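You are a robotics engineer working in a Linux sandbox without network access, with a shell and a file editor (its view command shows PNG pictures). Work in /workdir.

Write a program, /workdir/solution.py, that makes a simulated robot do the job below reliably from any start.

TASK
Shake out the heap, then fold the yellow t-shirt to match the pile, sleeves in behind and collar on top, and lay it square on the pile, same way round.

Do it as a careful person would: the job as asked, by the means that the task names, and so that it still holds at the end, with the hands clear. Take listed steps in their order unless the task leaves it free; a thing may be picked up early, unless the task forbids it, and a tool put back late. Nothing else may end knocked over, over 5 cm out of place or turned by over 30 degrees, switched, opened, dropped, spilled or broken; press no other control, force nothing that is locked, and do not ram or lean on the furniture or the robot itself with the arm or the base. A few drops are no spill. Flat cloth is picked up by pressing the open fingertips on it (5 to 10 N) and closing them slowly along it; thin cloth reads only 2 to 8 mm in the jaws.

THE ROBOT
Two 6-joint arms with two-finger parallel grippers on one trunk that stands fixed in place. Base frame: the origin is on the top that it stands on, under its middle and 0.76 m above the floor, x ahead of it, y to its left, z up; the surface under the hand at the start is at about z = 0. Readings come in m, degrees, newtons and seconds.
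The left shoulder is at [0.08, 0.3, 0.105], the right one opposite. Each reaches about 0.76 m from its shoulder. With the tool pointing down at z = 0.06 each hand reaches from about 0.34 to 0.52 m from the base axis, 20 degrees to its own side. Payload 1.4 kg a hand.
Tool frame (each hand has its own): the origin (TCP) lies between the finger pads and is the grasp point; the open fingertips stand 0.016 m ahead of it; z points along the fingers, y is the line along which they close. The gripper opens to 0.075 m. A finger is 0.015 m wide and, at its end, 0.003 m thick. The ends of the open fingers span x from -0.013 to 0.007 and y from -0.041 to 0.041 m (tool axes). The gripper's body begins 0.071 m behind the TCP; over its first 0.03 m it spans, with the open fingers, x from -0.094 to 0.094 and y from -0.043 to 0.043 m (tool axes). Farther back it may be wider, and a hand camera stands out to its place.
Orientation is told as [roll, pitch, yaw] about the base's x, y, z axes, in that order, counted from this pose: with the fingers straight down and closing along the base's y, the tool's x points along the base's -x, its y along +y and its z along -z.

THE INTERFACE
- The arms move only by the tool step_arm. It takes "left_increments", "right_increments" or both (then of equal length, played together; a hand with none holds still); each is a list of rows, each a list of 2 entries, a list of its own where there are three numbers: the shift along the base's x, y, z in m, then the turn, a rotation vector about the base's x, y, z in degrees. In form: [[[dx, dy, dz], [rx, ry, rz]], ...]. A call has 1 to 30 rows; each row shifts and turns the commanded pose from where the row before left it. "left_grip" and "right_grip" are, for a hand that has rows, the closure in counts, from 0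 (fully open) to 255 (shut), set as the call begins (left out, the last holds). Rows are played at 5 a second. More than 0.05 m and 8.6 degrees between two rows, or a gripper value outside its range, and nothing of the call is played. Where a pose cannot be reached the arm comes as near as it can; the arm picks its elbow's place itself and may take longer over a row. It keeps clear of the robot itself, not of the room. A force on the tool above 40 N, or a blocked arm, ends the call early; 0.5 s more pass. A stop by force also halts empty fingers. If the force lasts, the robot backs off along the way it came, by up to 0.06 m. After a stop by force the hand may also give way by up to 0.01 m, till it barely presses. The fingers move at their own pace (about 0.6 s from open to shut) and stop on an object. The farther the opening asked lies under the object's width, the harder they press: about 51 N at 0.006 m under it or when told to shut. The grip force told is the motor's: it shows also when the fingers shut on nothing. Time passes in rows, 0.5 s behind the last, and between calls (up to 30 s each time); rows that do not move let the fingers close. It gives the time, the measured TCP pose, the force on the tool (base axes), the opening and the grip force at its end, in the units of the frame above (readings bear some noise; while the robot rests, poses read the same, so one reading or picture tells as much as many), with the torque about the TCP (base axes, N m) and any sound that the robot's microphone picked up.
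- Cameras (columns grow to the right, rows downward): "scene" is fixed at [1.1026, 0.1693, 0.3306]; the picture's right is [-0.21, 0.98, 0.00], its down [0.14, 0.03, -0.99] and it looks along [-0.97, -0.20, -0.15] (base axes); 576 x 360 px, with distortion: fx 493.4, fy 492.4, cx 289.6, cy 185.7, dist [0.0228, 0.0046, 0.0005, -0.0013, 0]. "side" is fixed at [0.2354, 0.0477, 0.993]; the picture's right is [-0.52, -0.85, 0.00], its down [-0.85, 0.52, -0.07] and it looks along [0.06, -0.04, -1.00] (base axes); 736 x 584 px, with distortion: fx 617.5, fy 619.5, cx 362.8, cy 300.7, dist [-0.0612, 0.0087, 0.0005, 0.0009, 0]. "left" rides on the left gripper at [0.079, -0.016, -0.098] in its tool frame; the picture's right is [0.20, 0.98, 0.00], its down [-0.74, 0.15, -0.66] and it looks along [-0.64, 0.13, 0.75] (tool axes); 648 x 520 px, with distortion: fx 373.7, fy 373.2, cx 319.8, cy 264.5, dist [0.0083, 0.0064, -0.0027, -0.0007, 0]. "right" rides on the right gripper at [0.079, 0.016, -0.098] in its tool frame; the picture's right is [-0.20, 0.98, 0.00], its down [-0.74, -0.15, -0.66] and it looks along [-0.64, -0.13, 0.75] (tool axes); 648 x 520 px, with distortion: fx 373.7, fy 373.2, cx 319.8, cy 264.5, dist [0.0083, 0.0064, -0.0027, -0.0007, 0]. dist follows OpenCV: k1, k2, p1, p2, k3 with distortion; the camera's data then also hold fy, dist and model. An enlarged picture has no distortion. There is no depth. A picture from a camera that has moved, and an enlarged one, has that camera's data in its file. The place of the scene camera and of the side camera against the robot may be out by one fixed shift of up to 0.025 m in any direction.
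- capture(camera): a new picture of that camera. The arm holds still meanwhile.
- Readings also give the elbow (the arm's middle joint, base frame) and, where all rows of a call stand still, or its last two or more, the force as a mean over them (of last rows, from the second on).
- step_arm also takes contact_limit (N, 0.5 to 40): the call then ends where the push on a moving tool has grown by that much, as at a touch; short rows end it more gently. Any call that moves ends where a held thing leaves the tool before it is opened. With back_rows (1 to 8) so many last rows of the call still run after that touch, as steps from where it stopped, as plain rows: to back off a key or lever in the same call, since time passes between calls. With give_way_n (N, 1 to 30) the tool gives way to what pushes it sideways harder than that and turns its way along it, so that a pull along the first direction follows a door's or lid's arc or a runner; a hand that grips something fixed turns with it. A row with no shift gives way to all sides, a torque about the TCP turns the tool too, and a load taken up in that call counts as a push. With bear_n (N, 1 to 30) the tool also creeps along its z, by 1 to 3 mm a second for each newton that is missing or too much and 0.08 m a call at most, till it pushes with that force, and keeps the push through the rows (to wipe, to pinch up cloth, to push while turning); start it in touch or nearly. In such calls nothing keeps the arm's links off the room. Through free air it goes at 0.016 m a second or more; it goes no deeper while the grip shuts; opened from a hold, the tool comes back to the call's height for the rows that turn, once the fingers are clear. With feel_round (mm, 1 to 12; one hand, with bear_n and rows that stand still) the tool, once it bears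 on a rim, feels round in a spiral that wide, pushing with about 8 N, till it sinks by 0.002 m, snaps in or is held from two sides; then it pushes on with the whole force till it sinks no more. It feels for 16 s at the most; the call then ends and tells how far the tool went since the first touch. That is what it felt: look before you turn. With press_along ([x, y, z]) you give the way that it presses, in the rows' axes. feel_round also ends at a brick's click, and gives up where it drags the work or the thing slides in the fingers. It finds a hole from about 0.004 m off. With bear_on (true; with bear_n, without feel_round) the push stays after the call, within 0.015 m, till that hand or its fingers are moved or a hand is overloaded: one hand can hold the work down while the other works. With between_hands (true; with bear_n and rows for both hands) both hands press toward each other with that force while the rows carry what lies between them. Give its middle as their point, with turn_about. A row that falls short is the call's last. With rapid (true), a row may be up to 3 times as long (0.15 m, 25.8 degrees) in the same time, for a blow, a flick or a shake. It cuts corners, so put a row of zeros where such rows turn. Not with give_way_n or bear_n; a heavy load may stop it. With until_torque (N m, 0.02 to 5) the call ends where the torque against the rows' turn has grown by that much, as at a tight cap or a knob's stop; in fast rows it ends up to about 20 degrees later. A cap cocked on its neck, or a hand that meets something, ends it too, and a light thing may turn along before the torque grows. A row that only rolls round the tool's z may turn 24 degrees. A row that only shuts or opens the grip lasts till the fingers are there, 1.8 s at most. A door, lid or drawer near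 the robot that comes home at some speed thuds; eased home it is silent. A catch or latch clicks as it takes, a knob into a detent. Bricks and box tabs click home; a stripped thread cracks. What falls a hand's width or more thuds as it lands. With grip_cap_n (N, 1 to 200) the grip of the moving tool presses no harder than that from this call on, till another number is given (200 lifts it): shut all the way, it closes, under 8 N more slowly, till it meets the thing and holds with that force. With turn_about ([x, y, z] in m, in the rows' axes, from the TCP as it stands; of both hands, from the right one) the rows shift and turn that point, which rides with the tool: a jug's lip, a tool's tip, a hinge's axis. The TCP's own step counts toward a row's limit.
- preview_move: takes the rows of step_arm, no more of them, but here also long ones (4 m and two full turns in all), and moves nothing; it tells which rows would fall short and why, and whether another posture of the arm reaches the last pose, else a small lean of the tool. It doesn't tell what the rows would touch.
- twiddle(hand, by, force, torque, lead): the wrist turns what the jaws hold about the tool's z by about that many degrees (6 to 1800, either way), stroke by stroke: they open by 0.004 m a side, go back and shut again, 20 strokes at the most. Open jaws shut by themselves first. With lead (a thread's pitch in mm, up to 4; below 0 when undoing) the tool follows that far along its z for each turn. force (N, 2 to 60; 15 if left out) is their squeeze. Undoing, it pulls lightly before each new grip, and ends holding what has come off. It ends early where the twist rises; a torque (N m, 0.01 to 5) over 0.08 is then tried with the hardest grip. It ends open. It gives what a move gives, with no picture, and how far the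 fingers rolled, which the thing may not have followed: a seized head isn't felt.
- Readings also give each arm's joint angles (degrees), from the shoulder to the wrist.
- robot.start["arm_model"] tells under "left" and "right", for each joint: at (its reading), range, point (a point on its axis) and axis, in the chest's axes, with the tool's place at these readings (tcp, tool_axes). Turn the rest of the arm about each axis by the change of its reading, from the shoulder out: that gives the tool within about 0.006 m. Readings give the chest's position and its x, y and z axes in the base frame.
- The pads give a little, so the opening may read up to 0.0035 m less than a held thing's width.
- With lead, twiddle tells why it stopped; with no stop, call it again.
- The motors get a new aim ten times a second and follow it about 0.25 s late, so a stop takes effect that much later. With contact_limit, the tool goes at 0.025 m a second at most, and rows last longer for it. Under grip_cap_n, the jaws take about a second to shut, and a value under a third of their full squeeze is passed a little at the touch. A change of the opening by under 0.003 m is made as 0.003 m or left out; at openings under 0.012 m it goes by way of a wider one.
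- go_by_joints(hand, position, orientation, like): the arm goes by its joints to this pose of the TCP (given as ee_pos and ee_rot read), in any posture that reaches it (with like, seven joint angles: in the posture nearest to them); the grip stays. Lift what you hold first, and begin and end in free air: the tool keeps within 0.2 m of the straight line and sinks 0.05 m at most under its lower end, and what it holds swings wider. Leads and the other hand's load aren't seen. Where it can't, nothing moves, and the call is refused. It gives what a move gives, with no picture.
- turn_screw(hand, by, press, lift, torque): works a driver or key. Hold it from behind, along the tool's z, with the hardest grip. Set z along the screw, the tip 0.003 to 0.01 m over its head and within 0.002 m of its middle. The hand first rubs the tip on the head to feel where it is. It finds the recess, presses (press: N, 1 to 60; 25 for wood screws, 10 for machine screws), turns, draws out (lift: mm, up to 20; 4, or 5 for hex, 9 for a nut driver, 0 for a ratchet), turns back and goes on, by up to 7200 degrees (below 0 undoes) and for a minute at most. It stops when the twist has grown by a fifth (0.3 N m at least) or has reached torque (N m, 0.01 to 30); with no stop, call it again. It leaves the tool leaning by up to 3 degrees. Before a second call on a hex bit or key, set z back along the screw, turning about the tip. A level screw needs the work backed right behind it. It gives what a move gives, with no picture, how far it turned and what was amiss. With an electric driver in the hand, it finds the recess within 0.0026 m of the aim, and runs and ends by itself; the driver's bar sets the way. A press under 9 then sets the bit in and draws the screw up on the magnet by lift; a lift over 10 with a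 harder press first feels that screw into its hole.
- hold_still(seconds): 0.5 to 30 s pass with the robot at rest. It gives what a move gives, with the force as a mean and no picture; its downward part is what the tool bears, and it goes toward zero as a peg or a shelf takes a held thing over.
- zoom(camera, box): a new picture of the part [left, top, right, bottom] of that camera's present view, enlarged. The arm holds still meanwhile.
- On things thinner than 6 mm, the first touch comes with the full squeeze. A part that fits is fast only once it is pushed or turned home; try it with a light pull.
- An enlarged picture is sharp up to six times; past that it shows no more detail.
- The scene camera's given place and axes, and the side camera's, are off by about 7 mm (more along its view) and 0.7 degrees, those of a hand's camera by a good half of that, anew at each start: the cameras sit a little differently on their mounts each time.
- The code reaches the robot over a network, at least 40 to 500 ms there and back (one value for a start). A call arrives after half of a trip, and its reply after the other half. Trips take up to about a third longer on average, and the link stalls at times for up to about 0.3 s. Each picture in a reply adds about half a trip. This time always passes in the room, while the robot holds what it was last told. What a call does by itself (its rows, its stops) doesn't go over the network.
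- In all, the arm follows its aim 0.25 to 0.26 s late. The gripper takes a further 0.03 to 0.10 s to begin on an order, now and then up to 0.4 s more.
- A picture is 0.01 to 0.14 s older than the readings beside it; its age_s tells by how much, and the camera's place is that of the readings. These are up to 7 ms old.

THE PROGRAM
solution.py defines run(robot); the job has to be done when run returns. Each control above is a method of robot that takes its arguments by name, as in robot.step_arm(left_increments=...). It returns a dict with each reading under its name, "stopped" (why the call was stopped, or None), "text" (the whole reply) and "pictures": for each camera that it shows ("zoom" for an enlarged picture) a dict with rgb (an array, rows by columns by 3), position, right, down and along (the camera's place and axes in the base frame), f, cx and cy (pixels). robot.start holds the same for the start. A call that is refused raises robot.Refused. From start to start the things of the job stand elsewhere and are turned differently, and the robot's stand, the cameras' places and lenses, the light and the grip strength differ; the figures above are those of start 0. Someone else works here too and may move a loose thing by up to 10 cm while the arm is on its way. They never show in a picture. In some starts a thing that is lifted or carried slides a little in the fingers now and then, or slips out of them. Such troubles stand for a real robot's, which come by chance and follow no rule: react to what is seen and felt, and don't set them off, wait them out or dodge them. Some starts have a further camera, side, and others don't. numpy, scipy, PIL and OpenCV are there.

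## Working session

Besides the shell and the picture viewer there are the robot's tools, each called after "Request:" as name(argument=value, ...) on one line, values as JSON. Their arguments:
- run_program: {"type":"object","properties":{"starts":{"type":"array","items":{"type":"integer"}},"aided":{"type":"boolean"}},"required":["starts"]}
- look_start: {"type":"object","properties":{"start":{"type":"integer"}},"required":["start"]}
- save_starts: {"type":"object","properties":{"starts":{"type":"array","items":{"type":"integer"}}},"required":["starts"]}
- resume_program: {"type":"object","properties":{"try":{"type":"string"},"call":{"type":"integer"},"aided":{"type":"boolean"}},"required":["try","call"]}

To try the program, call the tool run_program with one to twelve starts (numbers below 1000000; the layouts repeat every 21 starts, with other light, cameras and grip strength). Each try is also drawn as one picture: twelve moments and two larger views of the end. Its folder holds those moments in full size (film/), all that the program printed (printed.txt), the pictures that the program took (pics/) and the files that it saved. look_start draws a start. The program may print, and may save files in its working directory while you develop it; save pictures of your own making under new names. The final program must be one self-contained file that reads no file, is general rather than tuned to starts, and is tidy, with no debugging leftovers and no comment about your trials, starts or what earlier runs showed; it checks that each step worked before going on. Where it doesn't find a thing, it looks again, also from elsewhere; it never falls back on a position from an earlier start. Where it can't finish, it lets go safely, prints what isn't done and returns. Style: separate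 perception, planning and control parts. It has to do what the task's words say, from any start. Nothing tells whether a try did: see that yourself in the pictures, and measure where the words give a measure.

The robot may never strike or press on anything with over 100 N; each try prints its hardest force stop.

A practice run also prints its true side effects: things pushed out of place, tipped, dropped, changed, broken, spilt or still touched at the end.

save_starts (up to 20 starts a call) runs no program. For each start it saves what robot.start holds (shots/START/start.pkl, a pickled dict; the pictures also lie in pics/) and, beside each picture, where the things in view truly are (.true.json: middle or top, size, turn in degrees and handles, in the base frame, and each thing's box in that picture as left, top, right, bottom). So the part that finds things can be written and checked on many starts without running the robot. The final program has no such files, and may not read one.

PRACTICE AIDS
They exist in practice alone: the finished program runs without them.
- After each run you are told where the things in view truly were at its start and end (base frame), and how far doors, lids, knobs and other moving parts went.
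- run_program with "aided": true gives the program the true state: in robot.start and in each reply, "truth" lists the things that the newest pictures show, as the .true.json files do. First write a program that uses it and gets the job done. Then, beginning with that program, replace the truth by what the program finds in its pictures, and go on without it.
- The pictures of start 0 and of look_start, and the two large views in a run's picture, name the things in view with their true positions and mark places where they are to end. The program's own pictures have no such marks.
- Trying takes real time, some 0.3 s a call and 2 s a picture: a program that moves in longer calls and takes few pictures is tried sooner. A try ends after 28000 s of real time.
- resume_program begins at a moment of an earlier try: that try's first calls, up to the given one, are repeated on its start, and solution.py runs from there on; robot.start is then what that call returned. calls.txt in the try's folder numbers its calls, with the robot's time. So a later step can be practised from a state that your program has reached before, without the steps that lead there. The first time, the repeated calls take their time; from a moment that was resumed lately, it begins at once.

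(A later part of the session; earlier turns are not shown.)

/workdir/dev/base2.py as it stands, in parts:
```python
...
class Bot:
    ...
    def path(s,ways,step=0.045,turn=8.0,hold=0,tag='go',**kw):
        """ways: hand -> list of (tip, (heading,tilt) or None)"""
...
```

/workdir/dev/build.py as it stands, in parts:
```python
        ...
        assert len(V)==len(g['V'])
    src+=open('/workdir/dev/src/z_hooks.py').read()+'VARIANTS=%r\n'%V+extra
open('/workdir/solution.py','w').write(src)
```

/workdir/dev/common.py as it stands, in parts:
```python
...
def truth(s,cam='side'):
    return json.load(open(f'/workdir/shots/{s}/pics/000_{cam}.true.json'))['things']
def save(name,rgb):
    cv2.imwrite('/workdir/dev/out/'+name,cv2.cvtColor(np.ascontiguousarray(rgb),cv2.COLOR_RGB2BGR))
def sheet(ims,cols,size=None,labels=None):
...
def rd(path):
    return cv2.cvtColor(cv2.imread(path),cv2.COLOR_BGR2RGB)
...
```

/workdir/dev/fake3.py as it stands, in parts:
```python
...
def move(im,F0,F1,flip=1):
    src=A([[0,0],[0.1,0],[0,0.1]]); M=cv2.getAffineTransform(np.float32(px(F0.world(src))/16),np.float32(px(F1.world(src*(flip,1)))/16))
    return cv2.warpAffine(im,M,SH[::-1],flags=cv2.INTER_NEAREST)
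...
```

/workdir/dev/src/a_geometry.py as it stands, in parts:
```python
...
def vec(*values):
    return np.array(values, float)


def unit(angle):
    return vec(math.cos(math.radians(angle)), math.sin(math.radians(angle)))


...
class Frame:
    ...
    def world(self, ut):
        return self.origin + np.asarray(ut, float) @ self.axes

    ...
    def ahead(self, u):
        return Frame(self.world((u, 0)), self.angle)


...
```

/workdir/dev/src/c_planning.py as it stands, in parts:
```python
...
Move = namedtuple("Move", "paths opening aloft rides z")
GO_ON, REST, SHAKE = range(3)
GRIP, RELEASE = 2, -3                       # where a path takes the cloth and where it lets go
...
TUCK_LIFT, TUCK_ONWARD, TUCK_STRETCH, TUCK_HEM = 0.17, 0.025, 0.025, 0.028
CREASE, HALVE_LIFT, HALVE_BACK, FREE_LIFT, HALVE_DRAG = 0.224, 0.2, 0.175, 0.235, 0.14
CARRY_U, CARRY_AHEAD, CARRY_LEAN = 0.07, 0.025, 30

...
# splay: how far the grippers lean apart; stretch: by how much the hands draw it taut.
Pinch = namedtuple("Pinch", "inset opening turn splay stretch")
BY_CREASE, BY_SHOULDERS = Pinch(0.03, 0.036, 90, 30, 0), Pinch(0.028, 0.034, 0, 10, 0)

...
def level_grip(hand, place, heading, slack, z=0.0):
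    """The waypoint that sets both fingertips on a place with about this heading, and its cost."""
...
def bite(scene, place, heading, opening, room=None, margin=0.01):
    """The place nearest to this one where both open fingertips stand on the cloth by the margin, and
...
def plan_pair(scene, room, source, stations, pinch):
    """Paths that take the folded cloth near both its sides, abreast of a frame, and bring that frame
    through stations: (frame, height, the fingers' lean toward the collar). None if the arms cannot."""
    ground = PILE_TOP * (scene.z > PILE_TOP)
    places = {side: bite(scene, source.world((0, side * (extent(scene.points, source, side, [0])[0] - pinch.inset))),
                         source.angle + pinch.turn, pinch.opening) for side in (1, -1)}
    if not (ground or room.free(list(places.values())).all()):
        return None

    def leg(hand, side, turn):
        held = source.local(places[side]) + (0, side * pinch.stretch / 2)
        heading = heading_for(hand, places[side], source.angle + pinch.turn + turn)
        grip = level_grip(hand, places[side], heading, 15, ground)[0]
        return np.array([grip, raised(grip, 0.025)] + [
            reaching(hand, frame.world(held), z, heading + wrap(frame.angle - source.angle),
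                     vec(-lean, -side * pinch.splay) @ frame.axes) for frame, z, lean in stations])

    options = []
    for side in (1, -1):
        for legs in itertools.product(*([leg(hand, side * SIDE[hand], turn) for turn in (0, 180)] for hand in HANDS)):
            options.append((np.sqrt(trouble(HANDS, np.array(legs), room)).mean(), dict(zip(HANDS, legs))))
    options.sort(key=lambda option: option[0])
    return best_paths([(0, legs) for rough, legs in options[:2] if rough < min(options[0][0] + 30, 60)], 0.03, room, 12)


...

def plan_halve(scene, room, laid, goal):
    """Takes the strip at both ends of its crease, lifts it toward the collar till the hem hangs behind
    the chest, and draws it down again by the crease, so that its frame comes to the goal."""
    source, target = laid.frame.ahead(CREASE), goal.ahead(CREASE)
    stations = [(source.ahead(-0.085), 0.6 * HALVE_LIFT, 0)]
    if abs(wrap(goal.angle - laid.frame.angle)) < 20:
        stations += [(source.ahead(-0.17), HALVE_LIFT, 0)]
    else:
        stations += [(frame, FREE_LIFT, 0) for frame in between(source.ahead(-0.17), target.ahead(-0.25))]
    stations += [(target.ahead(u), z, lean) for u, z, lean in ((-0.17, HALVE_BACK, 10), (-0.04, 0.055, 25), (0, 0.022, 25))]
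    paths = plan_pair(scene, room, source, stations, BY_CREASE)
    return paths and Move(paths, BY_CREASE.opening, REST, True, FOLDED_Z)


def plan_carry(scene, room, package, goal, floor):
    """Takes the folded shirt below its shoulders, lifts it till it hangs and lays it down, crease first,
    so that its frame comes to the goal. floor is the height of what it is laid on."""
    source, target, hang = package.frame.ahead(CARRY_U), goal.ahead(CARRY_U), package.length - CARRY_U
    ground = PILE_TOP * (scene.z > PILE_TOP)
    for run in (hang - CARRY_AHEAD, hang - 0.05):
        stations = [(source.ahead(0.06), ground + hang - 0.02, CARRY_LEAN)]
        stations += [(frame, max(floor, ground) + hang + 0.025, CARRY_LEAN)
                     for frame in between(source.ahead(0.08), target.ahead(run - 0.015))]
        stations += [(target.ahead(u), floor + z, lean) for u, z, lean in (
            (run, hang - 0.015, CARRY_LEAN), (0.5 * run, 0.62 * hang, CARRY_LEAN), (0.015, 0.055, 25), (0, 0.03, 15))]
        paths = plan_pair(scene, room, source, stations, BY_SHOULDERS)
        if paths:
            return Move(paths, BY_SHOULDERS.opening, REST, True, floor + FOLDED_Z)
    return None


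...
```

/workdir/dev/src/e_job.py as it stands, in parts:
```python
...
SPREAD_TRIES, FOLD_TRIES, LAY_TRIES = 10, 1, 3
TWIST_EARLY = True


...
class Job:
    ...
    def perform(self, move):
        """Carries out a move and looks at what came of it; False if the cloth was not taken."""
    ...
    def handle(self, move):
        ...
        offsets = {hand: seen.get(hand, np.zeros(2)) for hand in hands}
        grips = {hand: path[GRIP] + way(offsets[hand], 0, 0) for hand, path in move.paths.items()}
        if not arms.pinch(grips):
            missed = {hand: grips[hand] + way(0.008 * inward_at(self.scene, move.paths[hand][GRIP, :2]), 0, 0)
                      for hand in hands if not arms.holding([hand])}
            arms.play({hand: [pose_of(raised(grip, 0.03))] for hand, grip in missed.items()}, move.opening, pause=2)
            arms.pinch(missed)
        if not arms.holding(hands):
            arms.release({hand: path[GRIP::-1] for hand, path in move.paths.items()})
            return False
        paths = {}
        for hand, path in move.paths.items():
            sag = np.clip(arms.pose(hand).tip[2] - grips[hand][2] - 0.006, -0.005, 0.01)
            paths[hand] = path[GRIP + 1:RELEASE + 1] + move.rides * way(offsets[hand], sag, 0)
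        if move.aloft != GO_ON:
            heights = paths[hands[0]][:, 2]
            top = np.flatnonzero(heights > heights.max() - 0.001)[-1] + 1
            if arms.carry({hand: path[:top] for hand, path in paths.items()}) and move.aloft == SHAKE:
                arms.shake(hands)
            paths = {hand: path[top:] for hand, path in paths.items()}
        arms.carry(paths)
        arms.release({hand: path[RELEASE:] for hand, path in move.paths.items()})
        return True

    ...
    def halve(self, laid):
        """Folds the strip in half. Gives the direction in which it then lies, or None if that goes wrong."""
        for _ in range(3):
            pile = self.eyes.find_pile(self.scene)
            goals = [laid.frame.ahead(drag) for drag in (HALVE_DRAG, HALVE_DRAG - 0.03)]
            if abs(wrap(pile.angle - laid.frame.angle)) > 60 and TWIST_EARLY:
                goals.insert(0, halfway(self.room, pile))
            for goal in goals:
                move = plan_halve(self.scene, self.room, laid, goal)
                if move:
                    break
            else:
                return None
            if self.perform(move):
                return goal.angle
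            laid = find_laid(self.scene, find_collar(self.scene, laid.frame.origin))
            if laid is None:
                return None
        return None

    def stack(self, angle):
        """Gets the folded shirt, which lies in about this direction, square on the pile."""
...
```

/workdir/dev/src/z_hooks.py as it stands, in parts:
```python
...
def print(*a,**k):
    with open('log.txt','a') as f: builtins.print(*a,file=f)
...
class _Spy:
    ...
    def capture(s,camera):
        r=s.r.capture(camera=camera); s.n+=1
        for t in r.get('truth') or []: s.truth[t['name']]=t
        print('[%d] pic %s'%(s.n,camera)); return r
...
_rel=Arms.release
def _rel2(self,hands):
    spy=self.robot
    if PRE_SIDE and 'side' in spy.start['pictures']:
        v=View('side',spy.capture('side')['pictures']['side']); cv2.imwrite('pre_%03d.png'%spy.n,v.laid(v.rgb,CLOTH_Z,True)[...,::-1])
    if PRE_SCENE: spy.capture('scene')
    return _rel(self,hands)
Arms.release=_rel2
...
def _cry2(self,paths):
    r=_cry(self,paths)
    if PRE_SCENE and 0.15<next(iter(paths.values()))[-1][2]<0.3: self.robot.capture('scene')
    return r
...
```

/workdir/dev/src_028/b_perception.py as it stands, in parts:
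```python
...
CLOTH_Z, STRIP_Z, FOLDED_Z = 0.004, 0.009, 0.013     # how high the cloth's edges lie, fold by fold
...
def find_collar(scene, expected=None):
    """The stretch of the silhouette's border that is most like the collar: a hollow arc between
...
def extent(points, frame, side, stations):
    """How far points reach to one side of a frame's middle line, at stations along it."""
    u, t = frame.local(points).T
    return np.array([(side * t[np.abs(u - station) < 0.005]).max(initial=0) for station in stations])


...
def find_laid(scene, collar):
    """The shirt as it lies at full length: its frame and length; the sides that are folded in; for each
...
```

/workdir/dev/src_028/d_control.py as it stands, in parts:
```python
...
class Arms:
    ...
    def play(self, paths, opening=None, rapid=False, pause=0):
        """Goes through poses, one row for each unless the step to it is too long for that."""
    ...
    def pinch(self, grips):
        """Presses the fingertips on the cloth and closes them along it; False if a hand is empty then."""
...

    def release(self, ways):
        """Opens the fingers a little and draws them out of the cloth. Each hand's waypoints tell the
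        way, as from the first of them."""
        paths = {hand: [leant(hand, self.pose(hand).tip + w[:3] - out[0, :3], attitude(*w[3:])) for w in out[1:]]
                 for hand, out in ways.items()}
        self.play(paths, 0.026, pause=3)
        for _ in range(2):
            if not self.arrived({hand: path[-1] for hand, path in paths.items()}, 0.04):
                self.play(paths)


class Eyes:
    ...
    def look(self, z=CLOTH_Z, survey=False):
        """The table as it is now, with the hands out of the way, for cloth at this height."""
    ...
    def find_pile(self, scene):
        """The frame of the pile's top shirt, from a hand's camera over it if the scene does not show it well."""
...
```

View /workdir/dev/out/m.png

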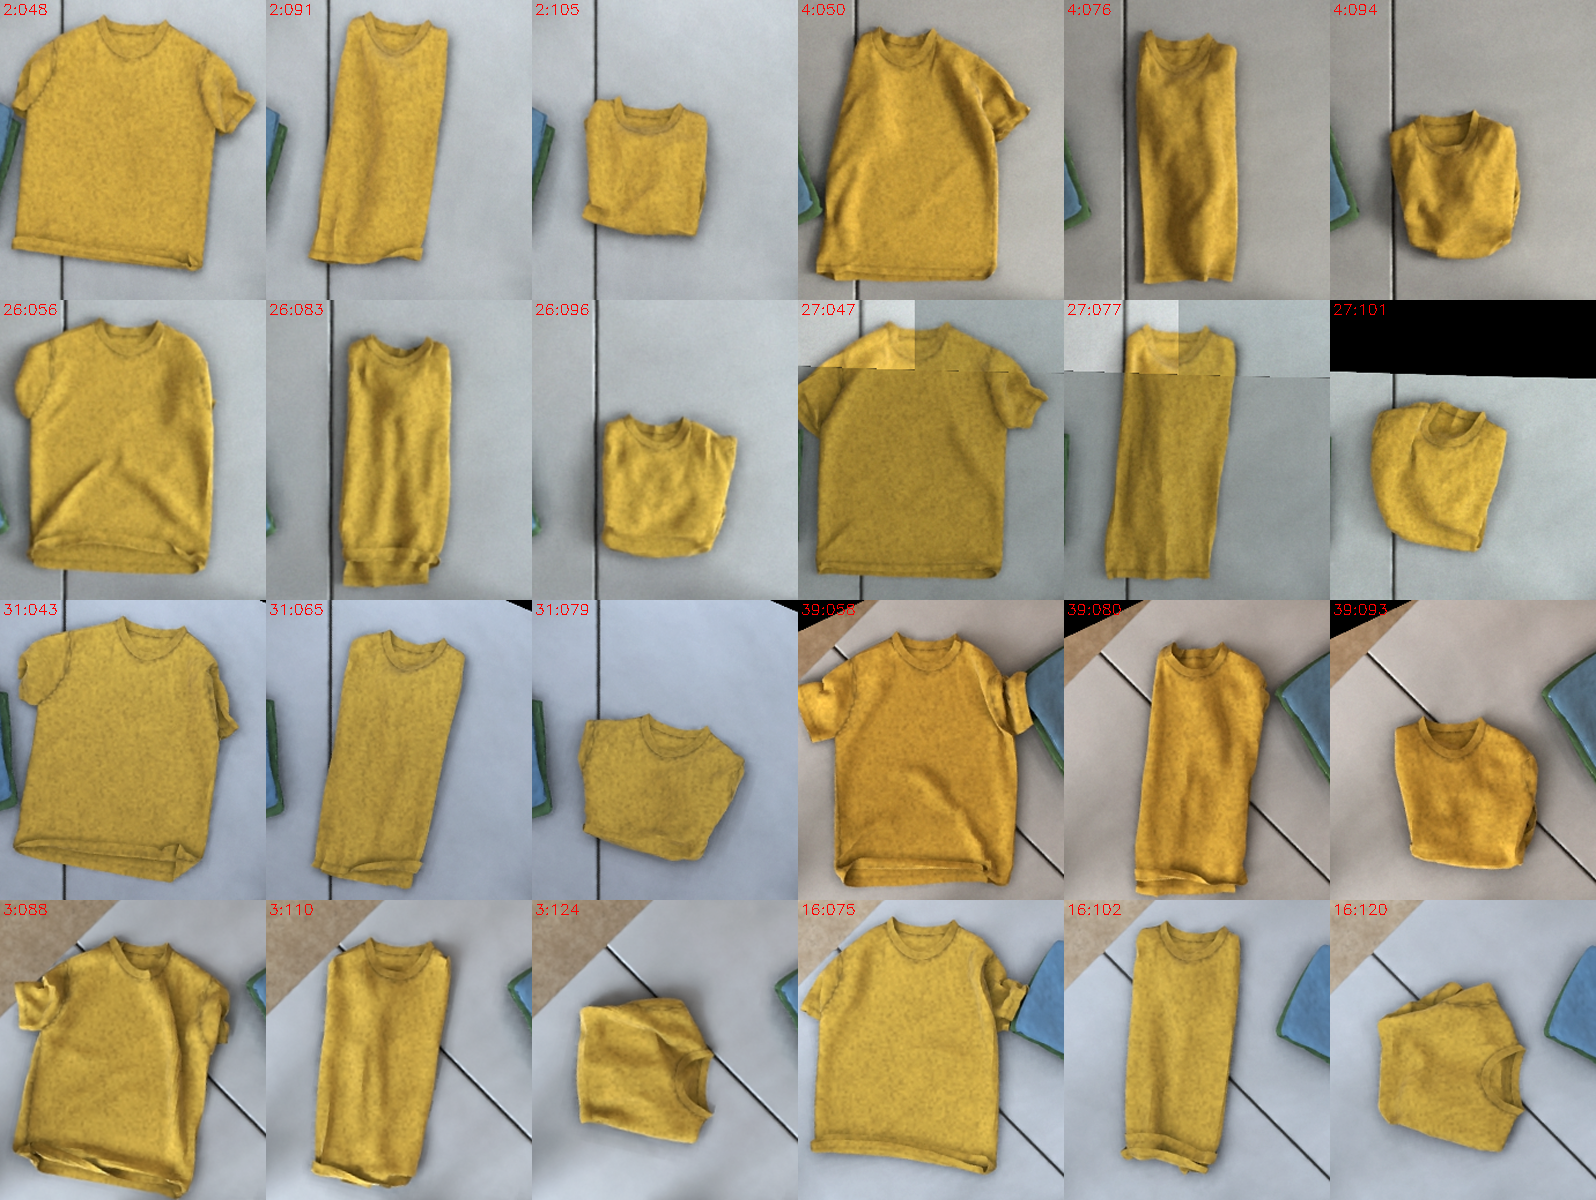

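```bash
cd /workdir/dev; cat > sc.py <<'E'
"""sc.py RUN starts N [size]: the last N scene pictures of each start, cut round the shirt"""
import sys,glob
from common import *
n=int(sys.argv[3]); S=int(sys.argv[4]) if len(sys.argv)>4 else 200; W=1600//n; ims=[]
for s in sys.argv[2].split(','):
    fs=sorted(glob.glob(f'../runs/{sys.argv[1]}_start{s}/pics/*scene.png'))[-n:]
    for f in fs:
        im=rd(f); log=np.log(im.astype(np.float32)+6); ye=((log[...,1]-log[...,2]>0.58)&(log[...,0]-log[...,1]<0.4)&(log[...,0]>log[...,1])).astype(np.uint8)
        k,lab,st,ce=cv2.connectedComponentsWithStats(ye); c=ce[1+st[1:,4].argmax()] if k>1 else (288,180)
        c=np.clip(c,S/2,np.array(im.shape[1::-1])-S/2)
        im=cv2.resize(cv2.getRectSubPix(im,(S,S),(float(c[0]),float(c[1]))),(W,W),interpolation=cv2.INTER_CUBIC); m=im.astype(np.float32); im=np.clip(m*235/np.percentile(m,99),0,255).astype(np.uint8).copy(); cv2.putText(im,s+':'+f.split('/')[-1][:3],(2,14),0,0.5,(255,0,0),1); ims.append(im)
save('m.png',sheet(ims,n))
E
python3 sc.py 029 2,4,26,34 5; for s in 2 4 26; do grep -E "pinch|carry|MOVE" ../runs/029_start$s/log.txt | tail -13 | cut -c1-200; done
```

```text
    MOVE halve   cpu 1.6 {'l': [[0.37,0.06,0.0,82.2,-23.48,-0.0],[0.23,0.08,0.02,70.04,-29.02,-23.81]],'r': [[0.35,-0.07,0.0,82.03,41.1,-0.01],[0.22,-0.05,0.02,91.11,36.69,-26.93]]}
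[95] pinch   t=166.2 w=1856 |l1 [0.371,0.049,0.013] [0,24,82] F[1,1,4] g0.036 |r1 [0.353,-0.067,0.013] [1,-41,82] F[-4,-2,0] g0.036  
[96] pinch   t=167.7 w=1871 |l4 [0.372,0.046,0.011] [-1,24,82] F[-2,3,2] g0.036 |r4 [0.358,-0.065,0.011] [-1,-42,82] F[0,0,4] g0.036  
[97] pinch   t=169.1 w=1885 |l4 [0.377,0.043,0.01] [-2,25,81] F[0,1,6] g0.0024 |r4 [0.363,-0.06,0.011] [-3,-43,84] F[0,-2,6] g0.0027  
[98] carry   t=171.9 w=1935 |l10 [0.532,0.03,0.186] [-18,42,76] F[-4,0,-2] g0.0024 |r10 [0.511,-0.094,0.187] [-12,-47,85] F[-9,-1,-5] g0.0027  
[99] carry   t=173.0 w=1959 |l2 [0.54,0.026,0.205] [-22,44,74] F[-10,0,-4] g0.0024 |r2 [0.523,-0.091,0.206] [-16,-49,88] F[-2,-1,-1] g0.0027  
[101] carry   t=176.6 w=2018 |l13 [0.235,0.066,0.027] [-26,31,69] F[2,1,1] g0.0024 |r13 [0.219,-0.048,0.026] [-27,-37,91] F[-1,2,-2] g0.0027  
    MOVE carry   cpu 2.1 {'l': [[0.39,0.07,0.0,-3.44,-7.18,-0.13],[0.4,0.34,0.07,-8.22,15.47,-9.23]],'r': [[0.37,-0.07,0.0,159.57,-10.04,-0.13],[0.37,0.19,0.07,167.81,-14.69,-29.68]]}
[109] pinch   t=191.5 w=2087 |l1 [0.387,0.069,0.013] [0,7,-4] F[-6,4,-1] g0.034 |r1 [0.377,-0.068,0.013] [0,10,160] F[-2,-3,0] g0.034  
[110] pinch   t=192.9 w=2121 |l4 [0.387,0.069,0.009] [0,7,-4] F[2,-2,4] g0.034 |r4 [0.38,-0.068,0.009] [0,10,159] F[-3,-3,3] g0.034  
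[111] pinch   t=194.4 w=2167 |l4 [0.387,0.066,0.008] [-2,6,-4] F[7,-4,7] g0.0041 |r4 [0.387,-0.062,0.008] [-2,12,159] F[-5,-3,3] g0.0034  
[112] carry   t=198.9 w=2282 |l19 [0.273,0.354,0.216] [-4,-31,-5] F[0,-1,1] g0.0041 |r19 [0.251,0.217,0.219] [-35,26,166] F[-1,-9,-6] g0.0031  
[114] carry   t=201.8 w=2333 |l10 [0.397,0.338,0.077] [-9,-16,-8] F[-5,-2,-2] g0.0041 |r10 [0.377,0.204,0.077] [-30,15,168] F[-2,-3,0] g0.0031  
[82] pinch   t=141.3 w=1890 |l4 [0.339,0.019,0.004] [-2,27,70] F[0,1,4] g0.0033 |r4 [0.343,-0.072,0.012] [2,41,-77] F[0,-1,8] g0.0  
[84] pinch   t=143.4 w=1913 |r1 [0.338,-0.066,0.015] [1,41,-78] F[-1,0,3] g0.036  
[85] pinch   t=144.7 w=1925 |r4 [0.339,-0.064,0.012] [2,41,-77] F[0,-1,5] g0.0357  
[86] pinch   t=146.1 w=1939 |r4 [0.347,-0.061,0.012] [6,41,-74] F[1,-1,8] g0.0021  
[87] carry   t=148.6 w=1972 |l10 [0.501,0.034,0.182] [-7,38,84] F[-5,1,-1] g0.0033 |r10 [0.496,-0.07,0.189] [2,42,-87] F[-3,0,-2] g0.0021  
[88] carry   t=149.6 w=1982 |l2 [0.506,0.029,0.2] [-9,40,83] F[-8,1,-4] g0.0033 |r2 [0.507,-0.069,0.207] [7,42,-85] F[-10,-1,-5] g0.0021  
[90] carry   t=152.8 w=2023 |l13 [0.2,0.018,0.024] [-19,34,61] F[4,-1,0] g0.003 |r13 [0.201,-0.077,0.03] [16,34,-70] F[4,0,1] g0.0021  
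    MOVE carry   cpu 4.4 {'l': [[0.33,0.06,0.0,5.21,-14.58,-0.12],[0.32,0.35,0.07,22.45,14.92,-10.23]],'r': [[0.32,-0.1,0.0,-7.52,0.43,0.09],[0.37,0.21,0.07,13.62,32.99,26.94]]}
[98] pinch   t=165.8 w=2081 |l1 [0.327,0.047,0.01] [0,15,5] F[-2,2,0] g0.0339 |r1 [0.323,-0.088,0.016] [0,0,-8] F[3,1,3] g0.0339  
[99] pinch   t=167.1 w=2120 |l4 [0.327,0.046,0.007] [0,15,5] F[1,0,3] g0.0339 |r4 [0.323,-0.087,0.013] [0,0,-8] F[0,0,4] g0.0339  
[100] pinch   t=168.5 w=2158 |l4 [0.326,0.044,0.006] [-1,15,5] F[1,0,5] g0.0063 |r4 [0.325,-0.083,0.011] [2,-1,-7] F[2,2,7] g0.0051  
[101] carry   t=173.2 w=2247 |l21 [0.232,0.306,0.215] [-11,-30,24] F[1,-4,-1] g0.006 |r21 [0.283,0.182,0.222] [21,-38,12] F[1,4,2] g0.0033  
[103] carry   t=176.4 w=2324 |l10 [0.313,0.34,0.072] [-10,-15,23] F[-1,-1,0] g0.0039 |r10 [0.373,0.219,0.08] [27,-33,14] F[-1,0,1] g0.0033  
[78] carry   t=154.4 w=1791 |l16 [0.15,0.05,0.009] [-22,-1,-2] F[0,-4,5] g0.0019 |r16 [0.505,0.055,0.015] [5,-27,4] F[-10,-9,1] g0.0027  
    MOVE halve   cpu 2.3 {'l': [[0.33,0.03,0.0,70.92,-23.39,0.02],[0.19,0.04,0.02,61.9,-30.86,-15.67]],'r': [[0.32,-0.09,0.0,-81.56,-40.36,-0.02],[0.18,-0.08,0.02,-73.77,-33.94,10.53]]}
[87] pinch   t=166.9 w=1836 |l1 [0.328,0.033,0.013] [0,23,71] F[0,0,2] g0.0361 |r1 [0.322,-0.078,0.011] [0,40,-82] F[4,0,1] g0.0361  
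[88] pinch   t=168.4 w=1853 |l4 [0.328,0.032,0.01] [0,24,71] F[-1,1,4] g0.0361 |r4 [0.324,-0.075,0.008] [0,41,-81] F[0,-1,6] g0.0357  
[89] pinch   t=170.0 w=1871 |l4 [0.33,0.025,0.009] [-1,26,70] F[0,1,6] g0.0038 |r4 [0.329,-0.074,0.009] [2,42,-80] F[-2,-2,10] g0.0023  
[90] carry   t=172.8 w=1902 |l10 [0.494,0.032,0.185] [-8,34,81] F[9,-2,4] g0.0038 |r10 [0.484,-0.087,0.187] [-2,39,-92] F[1,0,-1] g0.0023  
[92] carry   t=176.4 w=1971 |l13 [0.196,0.036,0.03] [-16,31,63] F[5,-1,1] g0.0038 |r13 [0.189,-0.073,0.027] [20,40,-69] F[4,-2,2] g0.0023  
    MOVE carry   cpu 1.6 {'l': [[0.34,0.05,0.0,-2.0,-0.08,-0.46],[0.31,0.39,0.07,20.78,14.92,-10.23]],'r': [[0.33,-0.12,0.0,-2.82,-0.23,0.47],[0.36,0.24,0.07,12.61,29.33,25.67]]}
[100] pinch   t=188.3 w=2036 |l1 [0.338,0.041,0.013] [0,0,-2] F[-4,5,0] g0.0338 |r1 [0.332,-0.118,0.014] [0,0,-3] F[-1,0,1] g0.0338  
[101] pinch   t=189.8 w=2074 |l4 [0.338,0.041,0.01] [0,0,-2] F[1,0,4] g0.0338 |r4 [0.332,-0.118,0.008] [1,0,-3] F[-4,-2,3] g0.0338  
[102] pinch   t=191.2 w=2098 |l4 [0.339,0.036,0.009] [-2,0,-2] F[-3,3,6] g0.0042 |r4 [0.332,-0.115,0.007] [1,0,-3] F[0,0,7] g0.0072  
[103] carry   t=196.0 w=2227 |l20 [0.187,0.347,0.222] [-6,-33,24] F[-1,0,-1] g0.0027 |r20 [0.243,0.197,0.224] [27,-39,9] F[0,3,1] g0.0068  
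[105] carry   t=199.0 w=2309 |l10 [0.304,0.388,0.071] [-10,-15,21] F[-3,-2,-2] g0.0027 |r10 [0.361,0.242,0.075] [26,-30,13] F[1,4,1] g0.0065  
```

View /workdir/dev/out/m.png

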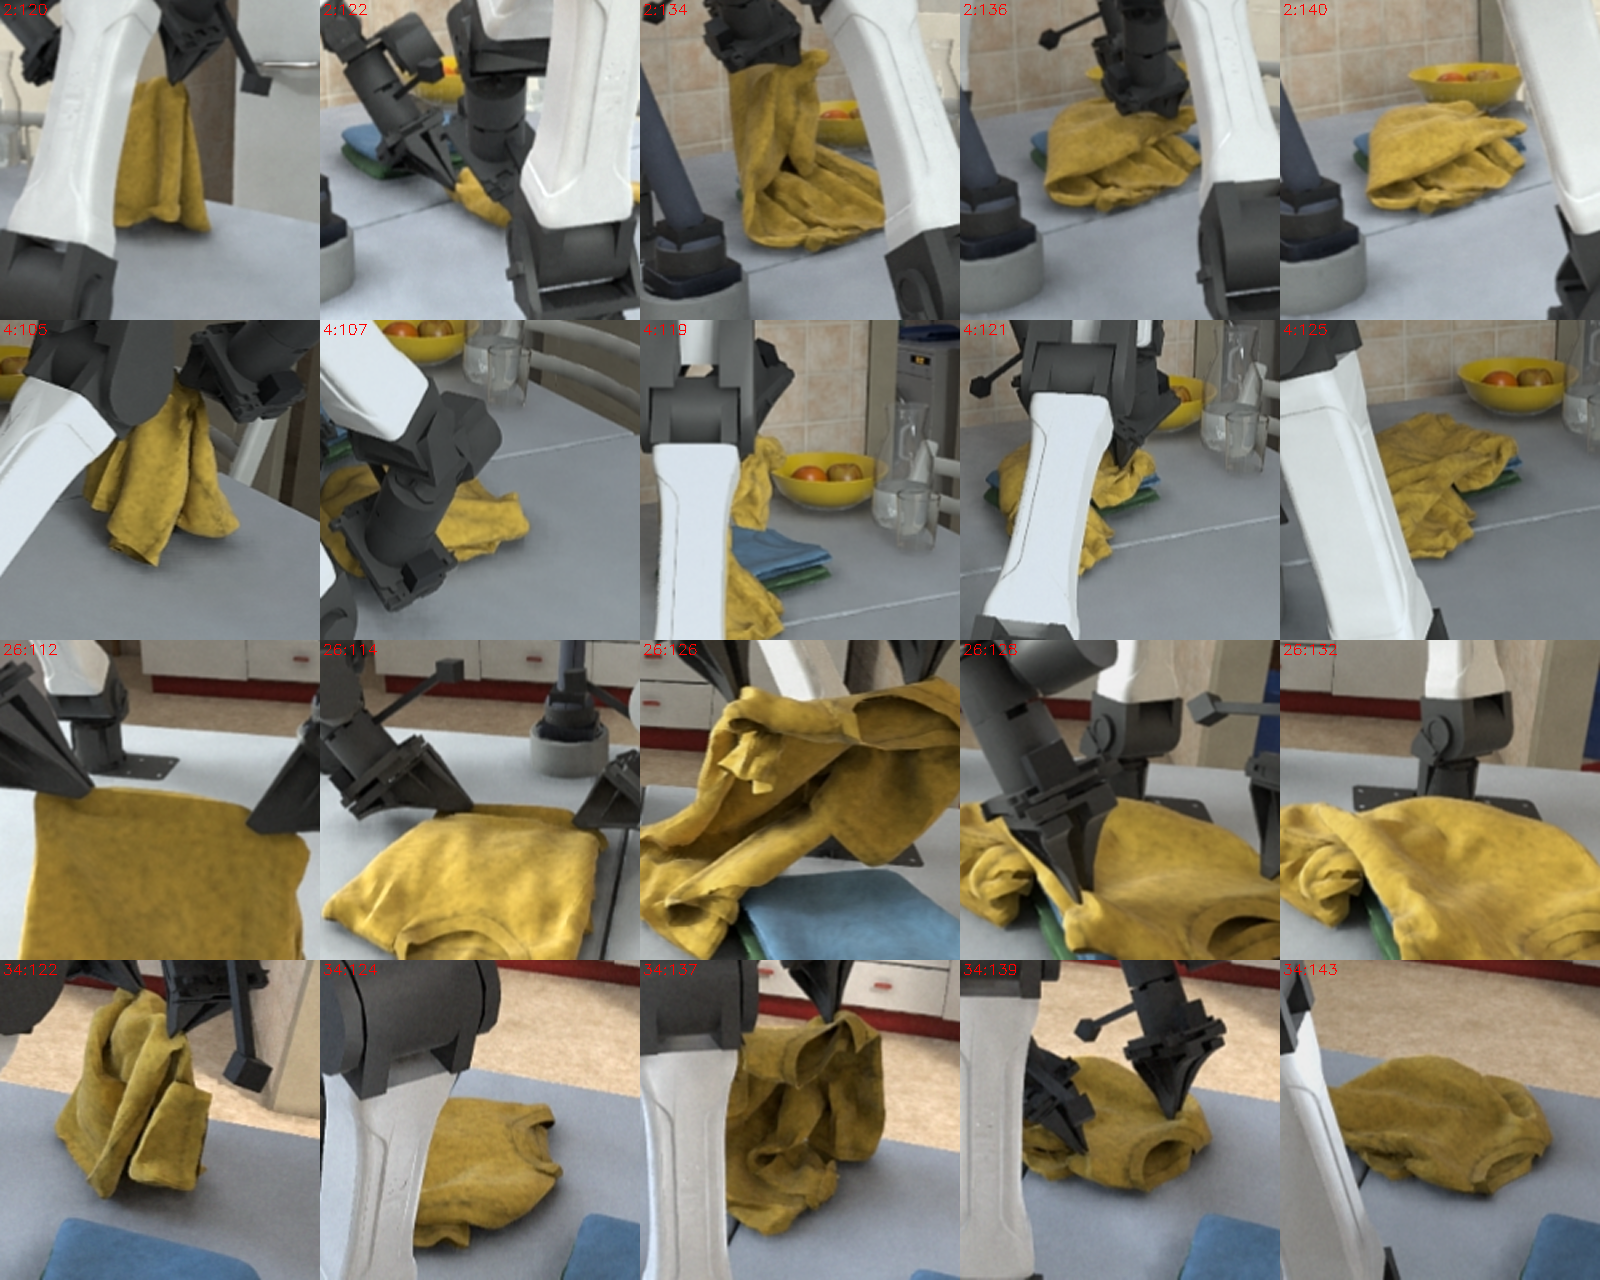

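```bash
cd /workdir/dev; python3 - <<'E'
p='src/c_planning.py'; s=open(p).read()
s=s.replace('''Pinch = namedtuple("Pinch", "inset opening turn splay stretch")
BY_CREASE, BY_SHOULDERS = Pinch(0.03, 0.036, 90, 30, 0), Pinch(0.028, 0.034, 0, 10, 0)''','''Pinch = namedtuple("Pinch", "inset opening turn splay stretch scoop")
BY_CREASE, BY_SHOULDERS = Pinch(0.03, 0.036, 90, 30, 0, 0), Pinch(0.018, 0.06, 0, 12, 0, 12)
HALVE_PATH = ((-0.08, 0.115, 0), (-0.19, 0.175, 10), (-0.265, 0.16, 30), (-0.19, 0.165, 25), (-0.1, 0.145, 20),
              (-0.02, 0.06, 25), (0.02, 0.022, 25))''')
s=s.replace('''    places = {side: bite(scene, source.world((0, side * (extent(scene.points, source, side, [0])[0] - pinch.inset))),
                         source.angle + pinch.turn, pinch.opening) for side in (1, -1)}
''','''    places = {side: source.world((0, side * (extent(scene.points, source, side, [0])[0] - pinch.inset))) for side in (1, -1)}
''')
s=s.replace('''        grip = level_grip(hand, places[side], heading, 15, ground)[0]
        return np.array''','''        grip = level_grip(hand, places[side], heading, 15, ground)[0]
        grip[5] = -side * pinch.scoop * source.axes[1] @ unit(heading + 90)
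        return np.array''')
i=s.index('def plan_halve'); j=s.index('def plan_carry')
s=s[:i]+'''def plan_halve(scene, room, laid):
    """Takes the strip at both ends of its crease, carries that over the collar, which stays on the
    table, till the hem has come behind the shoulders, and lays it down again."""
    source = laid.frame.ahead(CREASE)
    paths = plan_pair(scene, room, source, [(source.ahead(u), z, lean) for u, z, lean in HALVE_PATH], BY_CREASE)
    return paths and Move(paths, BY_CREASE.opening, REST, True, FOLDED_Z)


'''+s[j:]
s=s.replace("CREASE, HALVE_LIFT, HALVE_BACK, FREE_LIFT, HALVE_DRAG = 0.224, 0.2, 0.175, 0.235, 0.14","CREASE = 0.222")
s=s.replace("CARRY_U, CARRY_AHEAD, CARRY_LEAN = 0.07,","CARRY_U, CARRY_AHEAD, CARRY_LEAN = 0.085,")
open(p,'w').write(s)
p='src/e_job.py'; s=open(p).read()
i=s.index('            pile = self.eyes.find_pile(self.scene)\n            goals = [laid'); j=s.index('            laid = find_laid(self.scene, find_collar(self.scene, laid.frame.origin))')
s=s[:i]+'''            move = plan_halve(self.scene, self.room, laid)
            if move is None:
                return None
            if self.perform(move):
                return laid.frame.angle
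'''+s[j:]
s=s.replace("\nTWIST_EARLY = True","")
s=s.replace("arms.release({hand: path[RELEASE:] for hand, path in move.paths.items()})","arms.release({hand: path[RELEASE:] for hand, path in move.paths.items()}, move.opening)")
s=s.replace("arms.release({hand: path[GRIP::-1] for hand, path in move.paths.items()})","arms.release({hand: path[GRIP::-1] for hand, path in move.paths.items()}, move.opening)")
open(p,'w').write(s)
p='src/d_control.py'; s=open(p).read()
s=s.replace("def release(self, ways):","def release(self, ways, bite):").replace("self.play(paths, 0.026, pause=3)","self.play(paths, max(0.026, 0.7 * bite), pause=3)")
open(p,'w').write(s)
p='src/z_hooks.py'; s=open(p).read()
s=s.replace("def _rel2(self,hands):","def _rel2(self,hands,*a):").replace("return _rel(self,hands)","return _rel(self,hands,*a)")
s=s.replace("""0.15<next(iter(paths.values()))[-1][2]<0.3: self.robot.capture('scene')""","""0.13<next(iter(paths.values()))[-1][2]<0.3:
        self.robot.capture('scene'); y=self.robot.truth.get('yellow t-shirt'); print('    ALOFT',y and (y['own_corners'],y['neck']))""")
open(p,'w').write(s)
E
cat > exps/r.py <<'E'
def begin(robot,z=CLOTH_Z,shift=(0,0)):
    job=Job(robot); job.eyes.shift=vec(*shift); job.scene=job.eyes.look(z,survey=True); return job
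def _run(robot):
    global LAY_TRIES
    LAY_TRIES=1
    job=begin(robot,STRIP_Z,shift=(0.002,0.007))
    laid=find_laid(job.scene,find_collar(job.scene))
    job.stack(job.halve(laid))
E
python3 build.py exps/r.py; python3 dry.py 028:47:3 "(0.586,0.003,180)"
```

```text
    suited (['left','right'],0.9968)
    MOVE halve   cpu 1.5 {'l': [[0.35,0.07,0.0,79.45,-38.73,-0.01],[0.33,0.07,0.02,74.17,-34.62,-22.72]],'r': [[0.35,-0.03,0.0,-75.21,-33.5,0.02],[0.33,-0.03,0.02,-73.33,-33.26,20.62]]}
    find_package [([0.559,0.011],-179.8),0.22,0.1859,0.0009,True]
    suited (['left','right'],0.0336)
    MOVE carry   cpu 2.7 {'l': [[0.47,0.08,0.0,0.35,8.26,-12.02],[0.29,0.39,0.07,20.97,11.89,-12.36]],'r': [[0.47,-0.06,0.0,-0.02,9.99,12.01],[0.34,0.25,0.07,12.0,35.31,34.97]]}
    find_package [([0.398,0.346],-160.2),0.2198,0.1836,0.0007,True]
['x', 'halve([0.57, 0.0], -180)', 'carry([-0.002, -0.002], 0)'] []
```

Request:
resume_program(try="026_start47", call=69, aided=true)

```text
start 47: the program ran to its end; ended at 167 s after 30 calls; force stops 0; side effects: none; picture: runs/030_start47/film.png
truly, at the start (base frame, m): yellow t-shirt middle [0.229, 0.043, 0.033], its own corners (two of the hem, then the upper outer ends) [[0.153, 0.037, 0.002], [0.206, 0.045, 0.001], [0.267, -0.055, 0.001], [0.172, 0.115, 0.001]], the middle of its top edge [0.304, 0.012, 0.003], 18% lying open; folded blue t-shirt middle [0.299, 0.301, 0.031], turned -70.0 degrees; folded green t-shirt middle [0.301, 0.296, 0.01], turned -73.0 degrees; water carafe middle [0.66, 0.378, 0.105], turned 180.0 degrees; glass middle [0.657, 0.221, 0.045], turned -178.0 degrees; orange middle [0.57, 0.563, 0.038], turned -177.0 degrees; fruit bowl middle [0.605, 0.553, 0.036], turned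 -180.0 degrees; apple middle [0.642, 0.554, 0.037], turned -179.0 degrees
truly, at the end (base frame, m): yellow t-shirt middle [0.279, 0.279, 0.061], its own corners (two of the hem, then the upper outer ends) [[0.296, 0.208, 0.048], [0.376, 0.248, 0.046], [0.302, 0.256, 0.055], [0.223, 0.339, 0.043]], the middle of its top edge [0.388, 0.336, 0.044], 29% lying open; folded blue t-shirt middle [0.299, 0.301, 0.031], turned -70.0 degrees; folded green t-shirt middle [0.301, 0.296, 0.01], turned -73.0 degrees; water carafe middle [0.66, 0.378, 0.105], turned 180.0 degrees; glass middle [0.657, 0.221, 0.045], turned -178.0 degrees
```

```bash
cd /workdir/dev; python3 ex.py 030 "(0.1,0.62,-0.1,0.42)" 'MOVE|none|LOOK|find_package|off_sq|carry|pinch|ALOFT|Error|Not done|STOP' | cut -c1-260
```

```text
    LOOK 3 views 1 area 0.0676 centre [0.369, 0.005] shift [0.002, 0.007] TRUTH c [0.391, 0.003, 0.012] top 0.044 open 0.46 neck [0.576, 0.006, 0.002] own [[0.18, 0.016, 0.007], [0.164, -0.037, 0.002], [0.467, -0.015, 0.001], [0.504, -0.024, 0.019]]
    MOVE halve   cpu 1.8 {'l': [[0.36,0.06,0.0,79.6,-38.58,-0.0],[0.34,0.06,0.02,76.39,-29.9,-21.96]],'r': [[0.36,-0.04,0.0,89.65,38.5,-0.0],[0.34,-0.04,0.02,101.85,43.31,-22.83]]}
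[7] pinch   t=129.5 w=23 |l1 [0.363,0.057,0.014] [0,39,80] F[-4,0,1] g0.036 |r1 [0.363,-0.045,0.013] [0,-38,90] F[-2,0,1] g0.036
[8] pinch   t=130.9 w=37 |l4 [0.364,0.054,0.009] [-1,39,79] F[-1,1,3] g0.0359 |r4 [0.366,-0.043,0.011] [-1,-39,91] F[0,0,4] g0.036
[9] pinch   t=132.3 w=66 |l4 [0.367,0.051,0.008] [-2,41,78] F[2,1,3] g0.0019 |r4 [0.369,-0.039,0.011] [-2,-41,92] F[-2,-1,7] g0.0038
[10] carry   t=135.2 w=109 |l11 [0.545,0.058,0.16] [-12,41,86] F[-11,1,-4] g0.0019 |r11 [0.546,-0.054,0.163] [-19,-45,95] F[9,2,3] g0.0036
    ALOFT ([[0.442, 0.004, 0.008], [0.445, -0.063, 0.002], [0.501, 0.016, 0.023], [0.544, -0.028, 0.02]], [0.607, 0.002, 0.002])
[12] carry   t=139.2 w=142 |l16 [0.35,0.058,0.025] [-21,30,77] F[2,1,1] g0.0019 |r16 [0.351,-0.048,0.025] [-24,-43,102] F[4,0,0] g0.0035
    LOOK 16 views 1 area 0.0399 centre [0.455, 0.003] shift [0.002, 0.006] TRUTH c [0.448, 0.004, 0.019] top 0.054 open 0.28 neck [0.562, 0.007, 0.002] own [[0.461, 0.011, 0.004], [0.492, -0.066, 0.001], [0.481, 0.024, 0.018], [0.506, -0.016, 0.032]]
    find_package [([0.567,0.0],-178.9),0.2226,0.2039,0.0039,True]
    MOVE carry   cpu 1.4 {'l': [[0.48,0.08,0.0,1.17,8.45,-11.95],[0.29,0.39,0.07,21.22,11.31,-12.15]],'r': [[0.48,-0.09,0.0,0.67,8.69,12.03],[0.35,0.23,0.07,13.26,36.72,34.49]]}
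[20] pinch   t=150.6 w=180 |l1 [0.483,0.076,0.021] [-12,-9,1] F[-9,3,1] g0.0602 |r1 [0.483,-0.086,0.022] [12,-9,1] F[0,0,0] g0.0604
[21] pinch   t=152.2 w=194 |l4 [0.483,0.074,0.013] [-12,-10,1] F[0,1,1] g0.0602 |r4 [0.485,-0.086,0.01] [13,-10,0] F[-3,0,0] g0.0604
[22] pinch   t=154.1 w=226 |l4 [0.487,0.067,0.011] [-14,-10,1] F[3,0,4] g0.0038 |r4 [0.485,-0.076,0.01] [15,-10,0] F[0,0,4] g0.0065
[23] carry   t=158.7 w=291 |l20 [0.194,0.347,0.2] [-12,-30,24] F[3,-2,2] g0.0038 |r20 [0.247,0.192,0.199] [24,-37,13] F[1,6,3] g0.0065
    ALOFT ([[0.285, 0.2, 0.082], [0.279, 0.186, 0.185], [0.279, 0.247, 0.101], [0.229, 0.335, 0.092]], [0.291, 0.297, 0.195])
[25] carry   t=161.4 w=327 |l9 [0.289,0.382,0.074] [-12,-11,21] F[-2,-2,-1] g0.0038 |r9 [0.346,0.231,0.081] [34,-37,14] F[0,4,2] g0.0064
    LOOK 29 views 1 area 0.0417 centre [0.286, 0.294] shift [0.002, 0.005] TRUTH c [0.279, 0.279, 0.061] top 0.093 open 0.29 neck [0.388, 0.336, 0.044] own [[0.296, 0.208, 0.048], [0.376, 0.248, 0.046], [0.302, 0.256, 0.055], [0.223, 0.339, 0.043]]
    find_package [([0.389,0.336],-157.6),0.2253,0.2083,0.0071,True]
    off_square 0.0117
```

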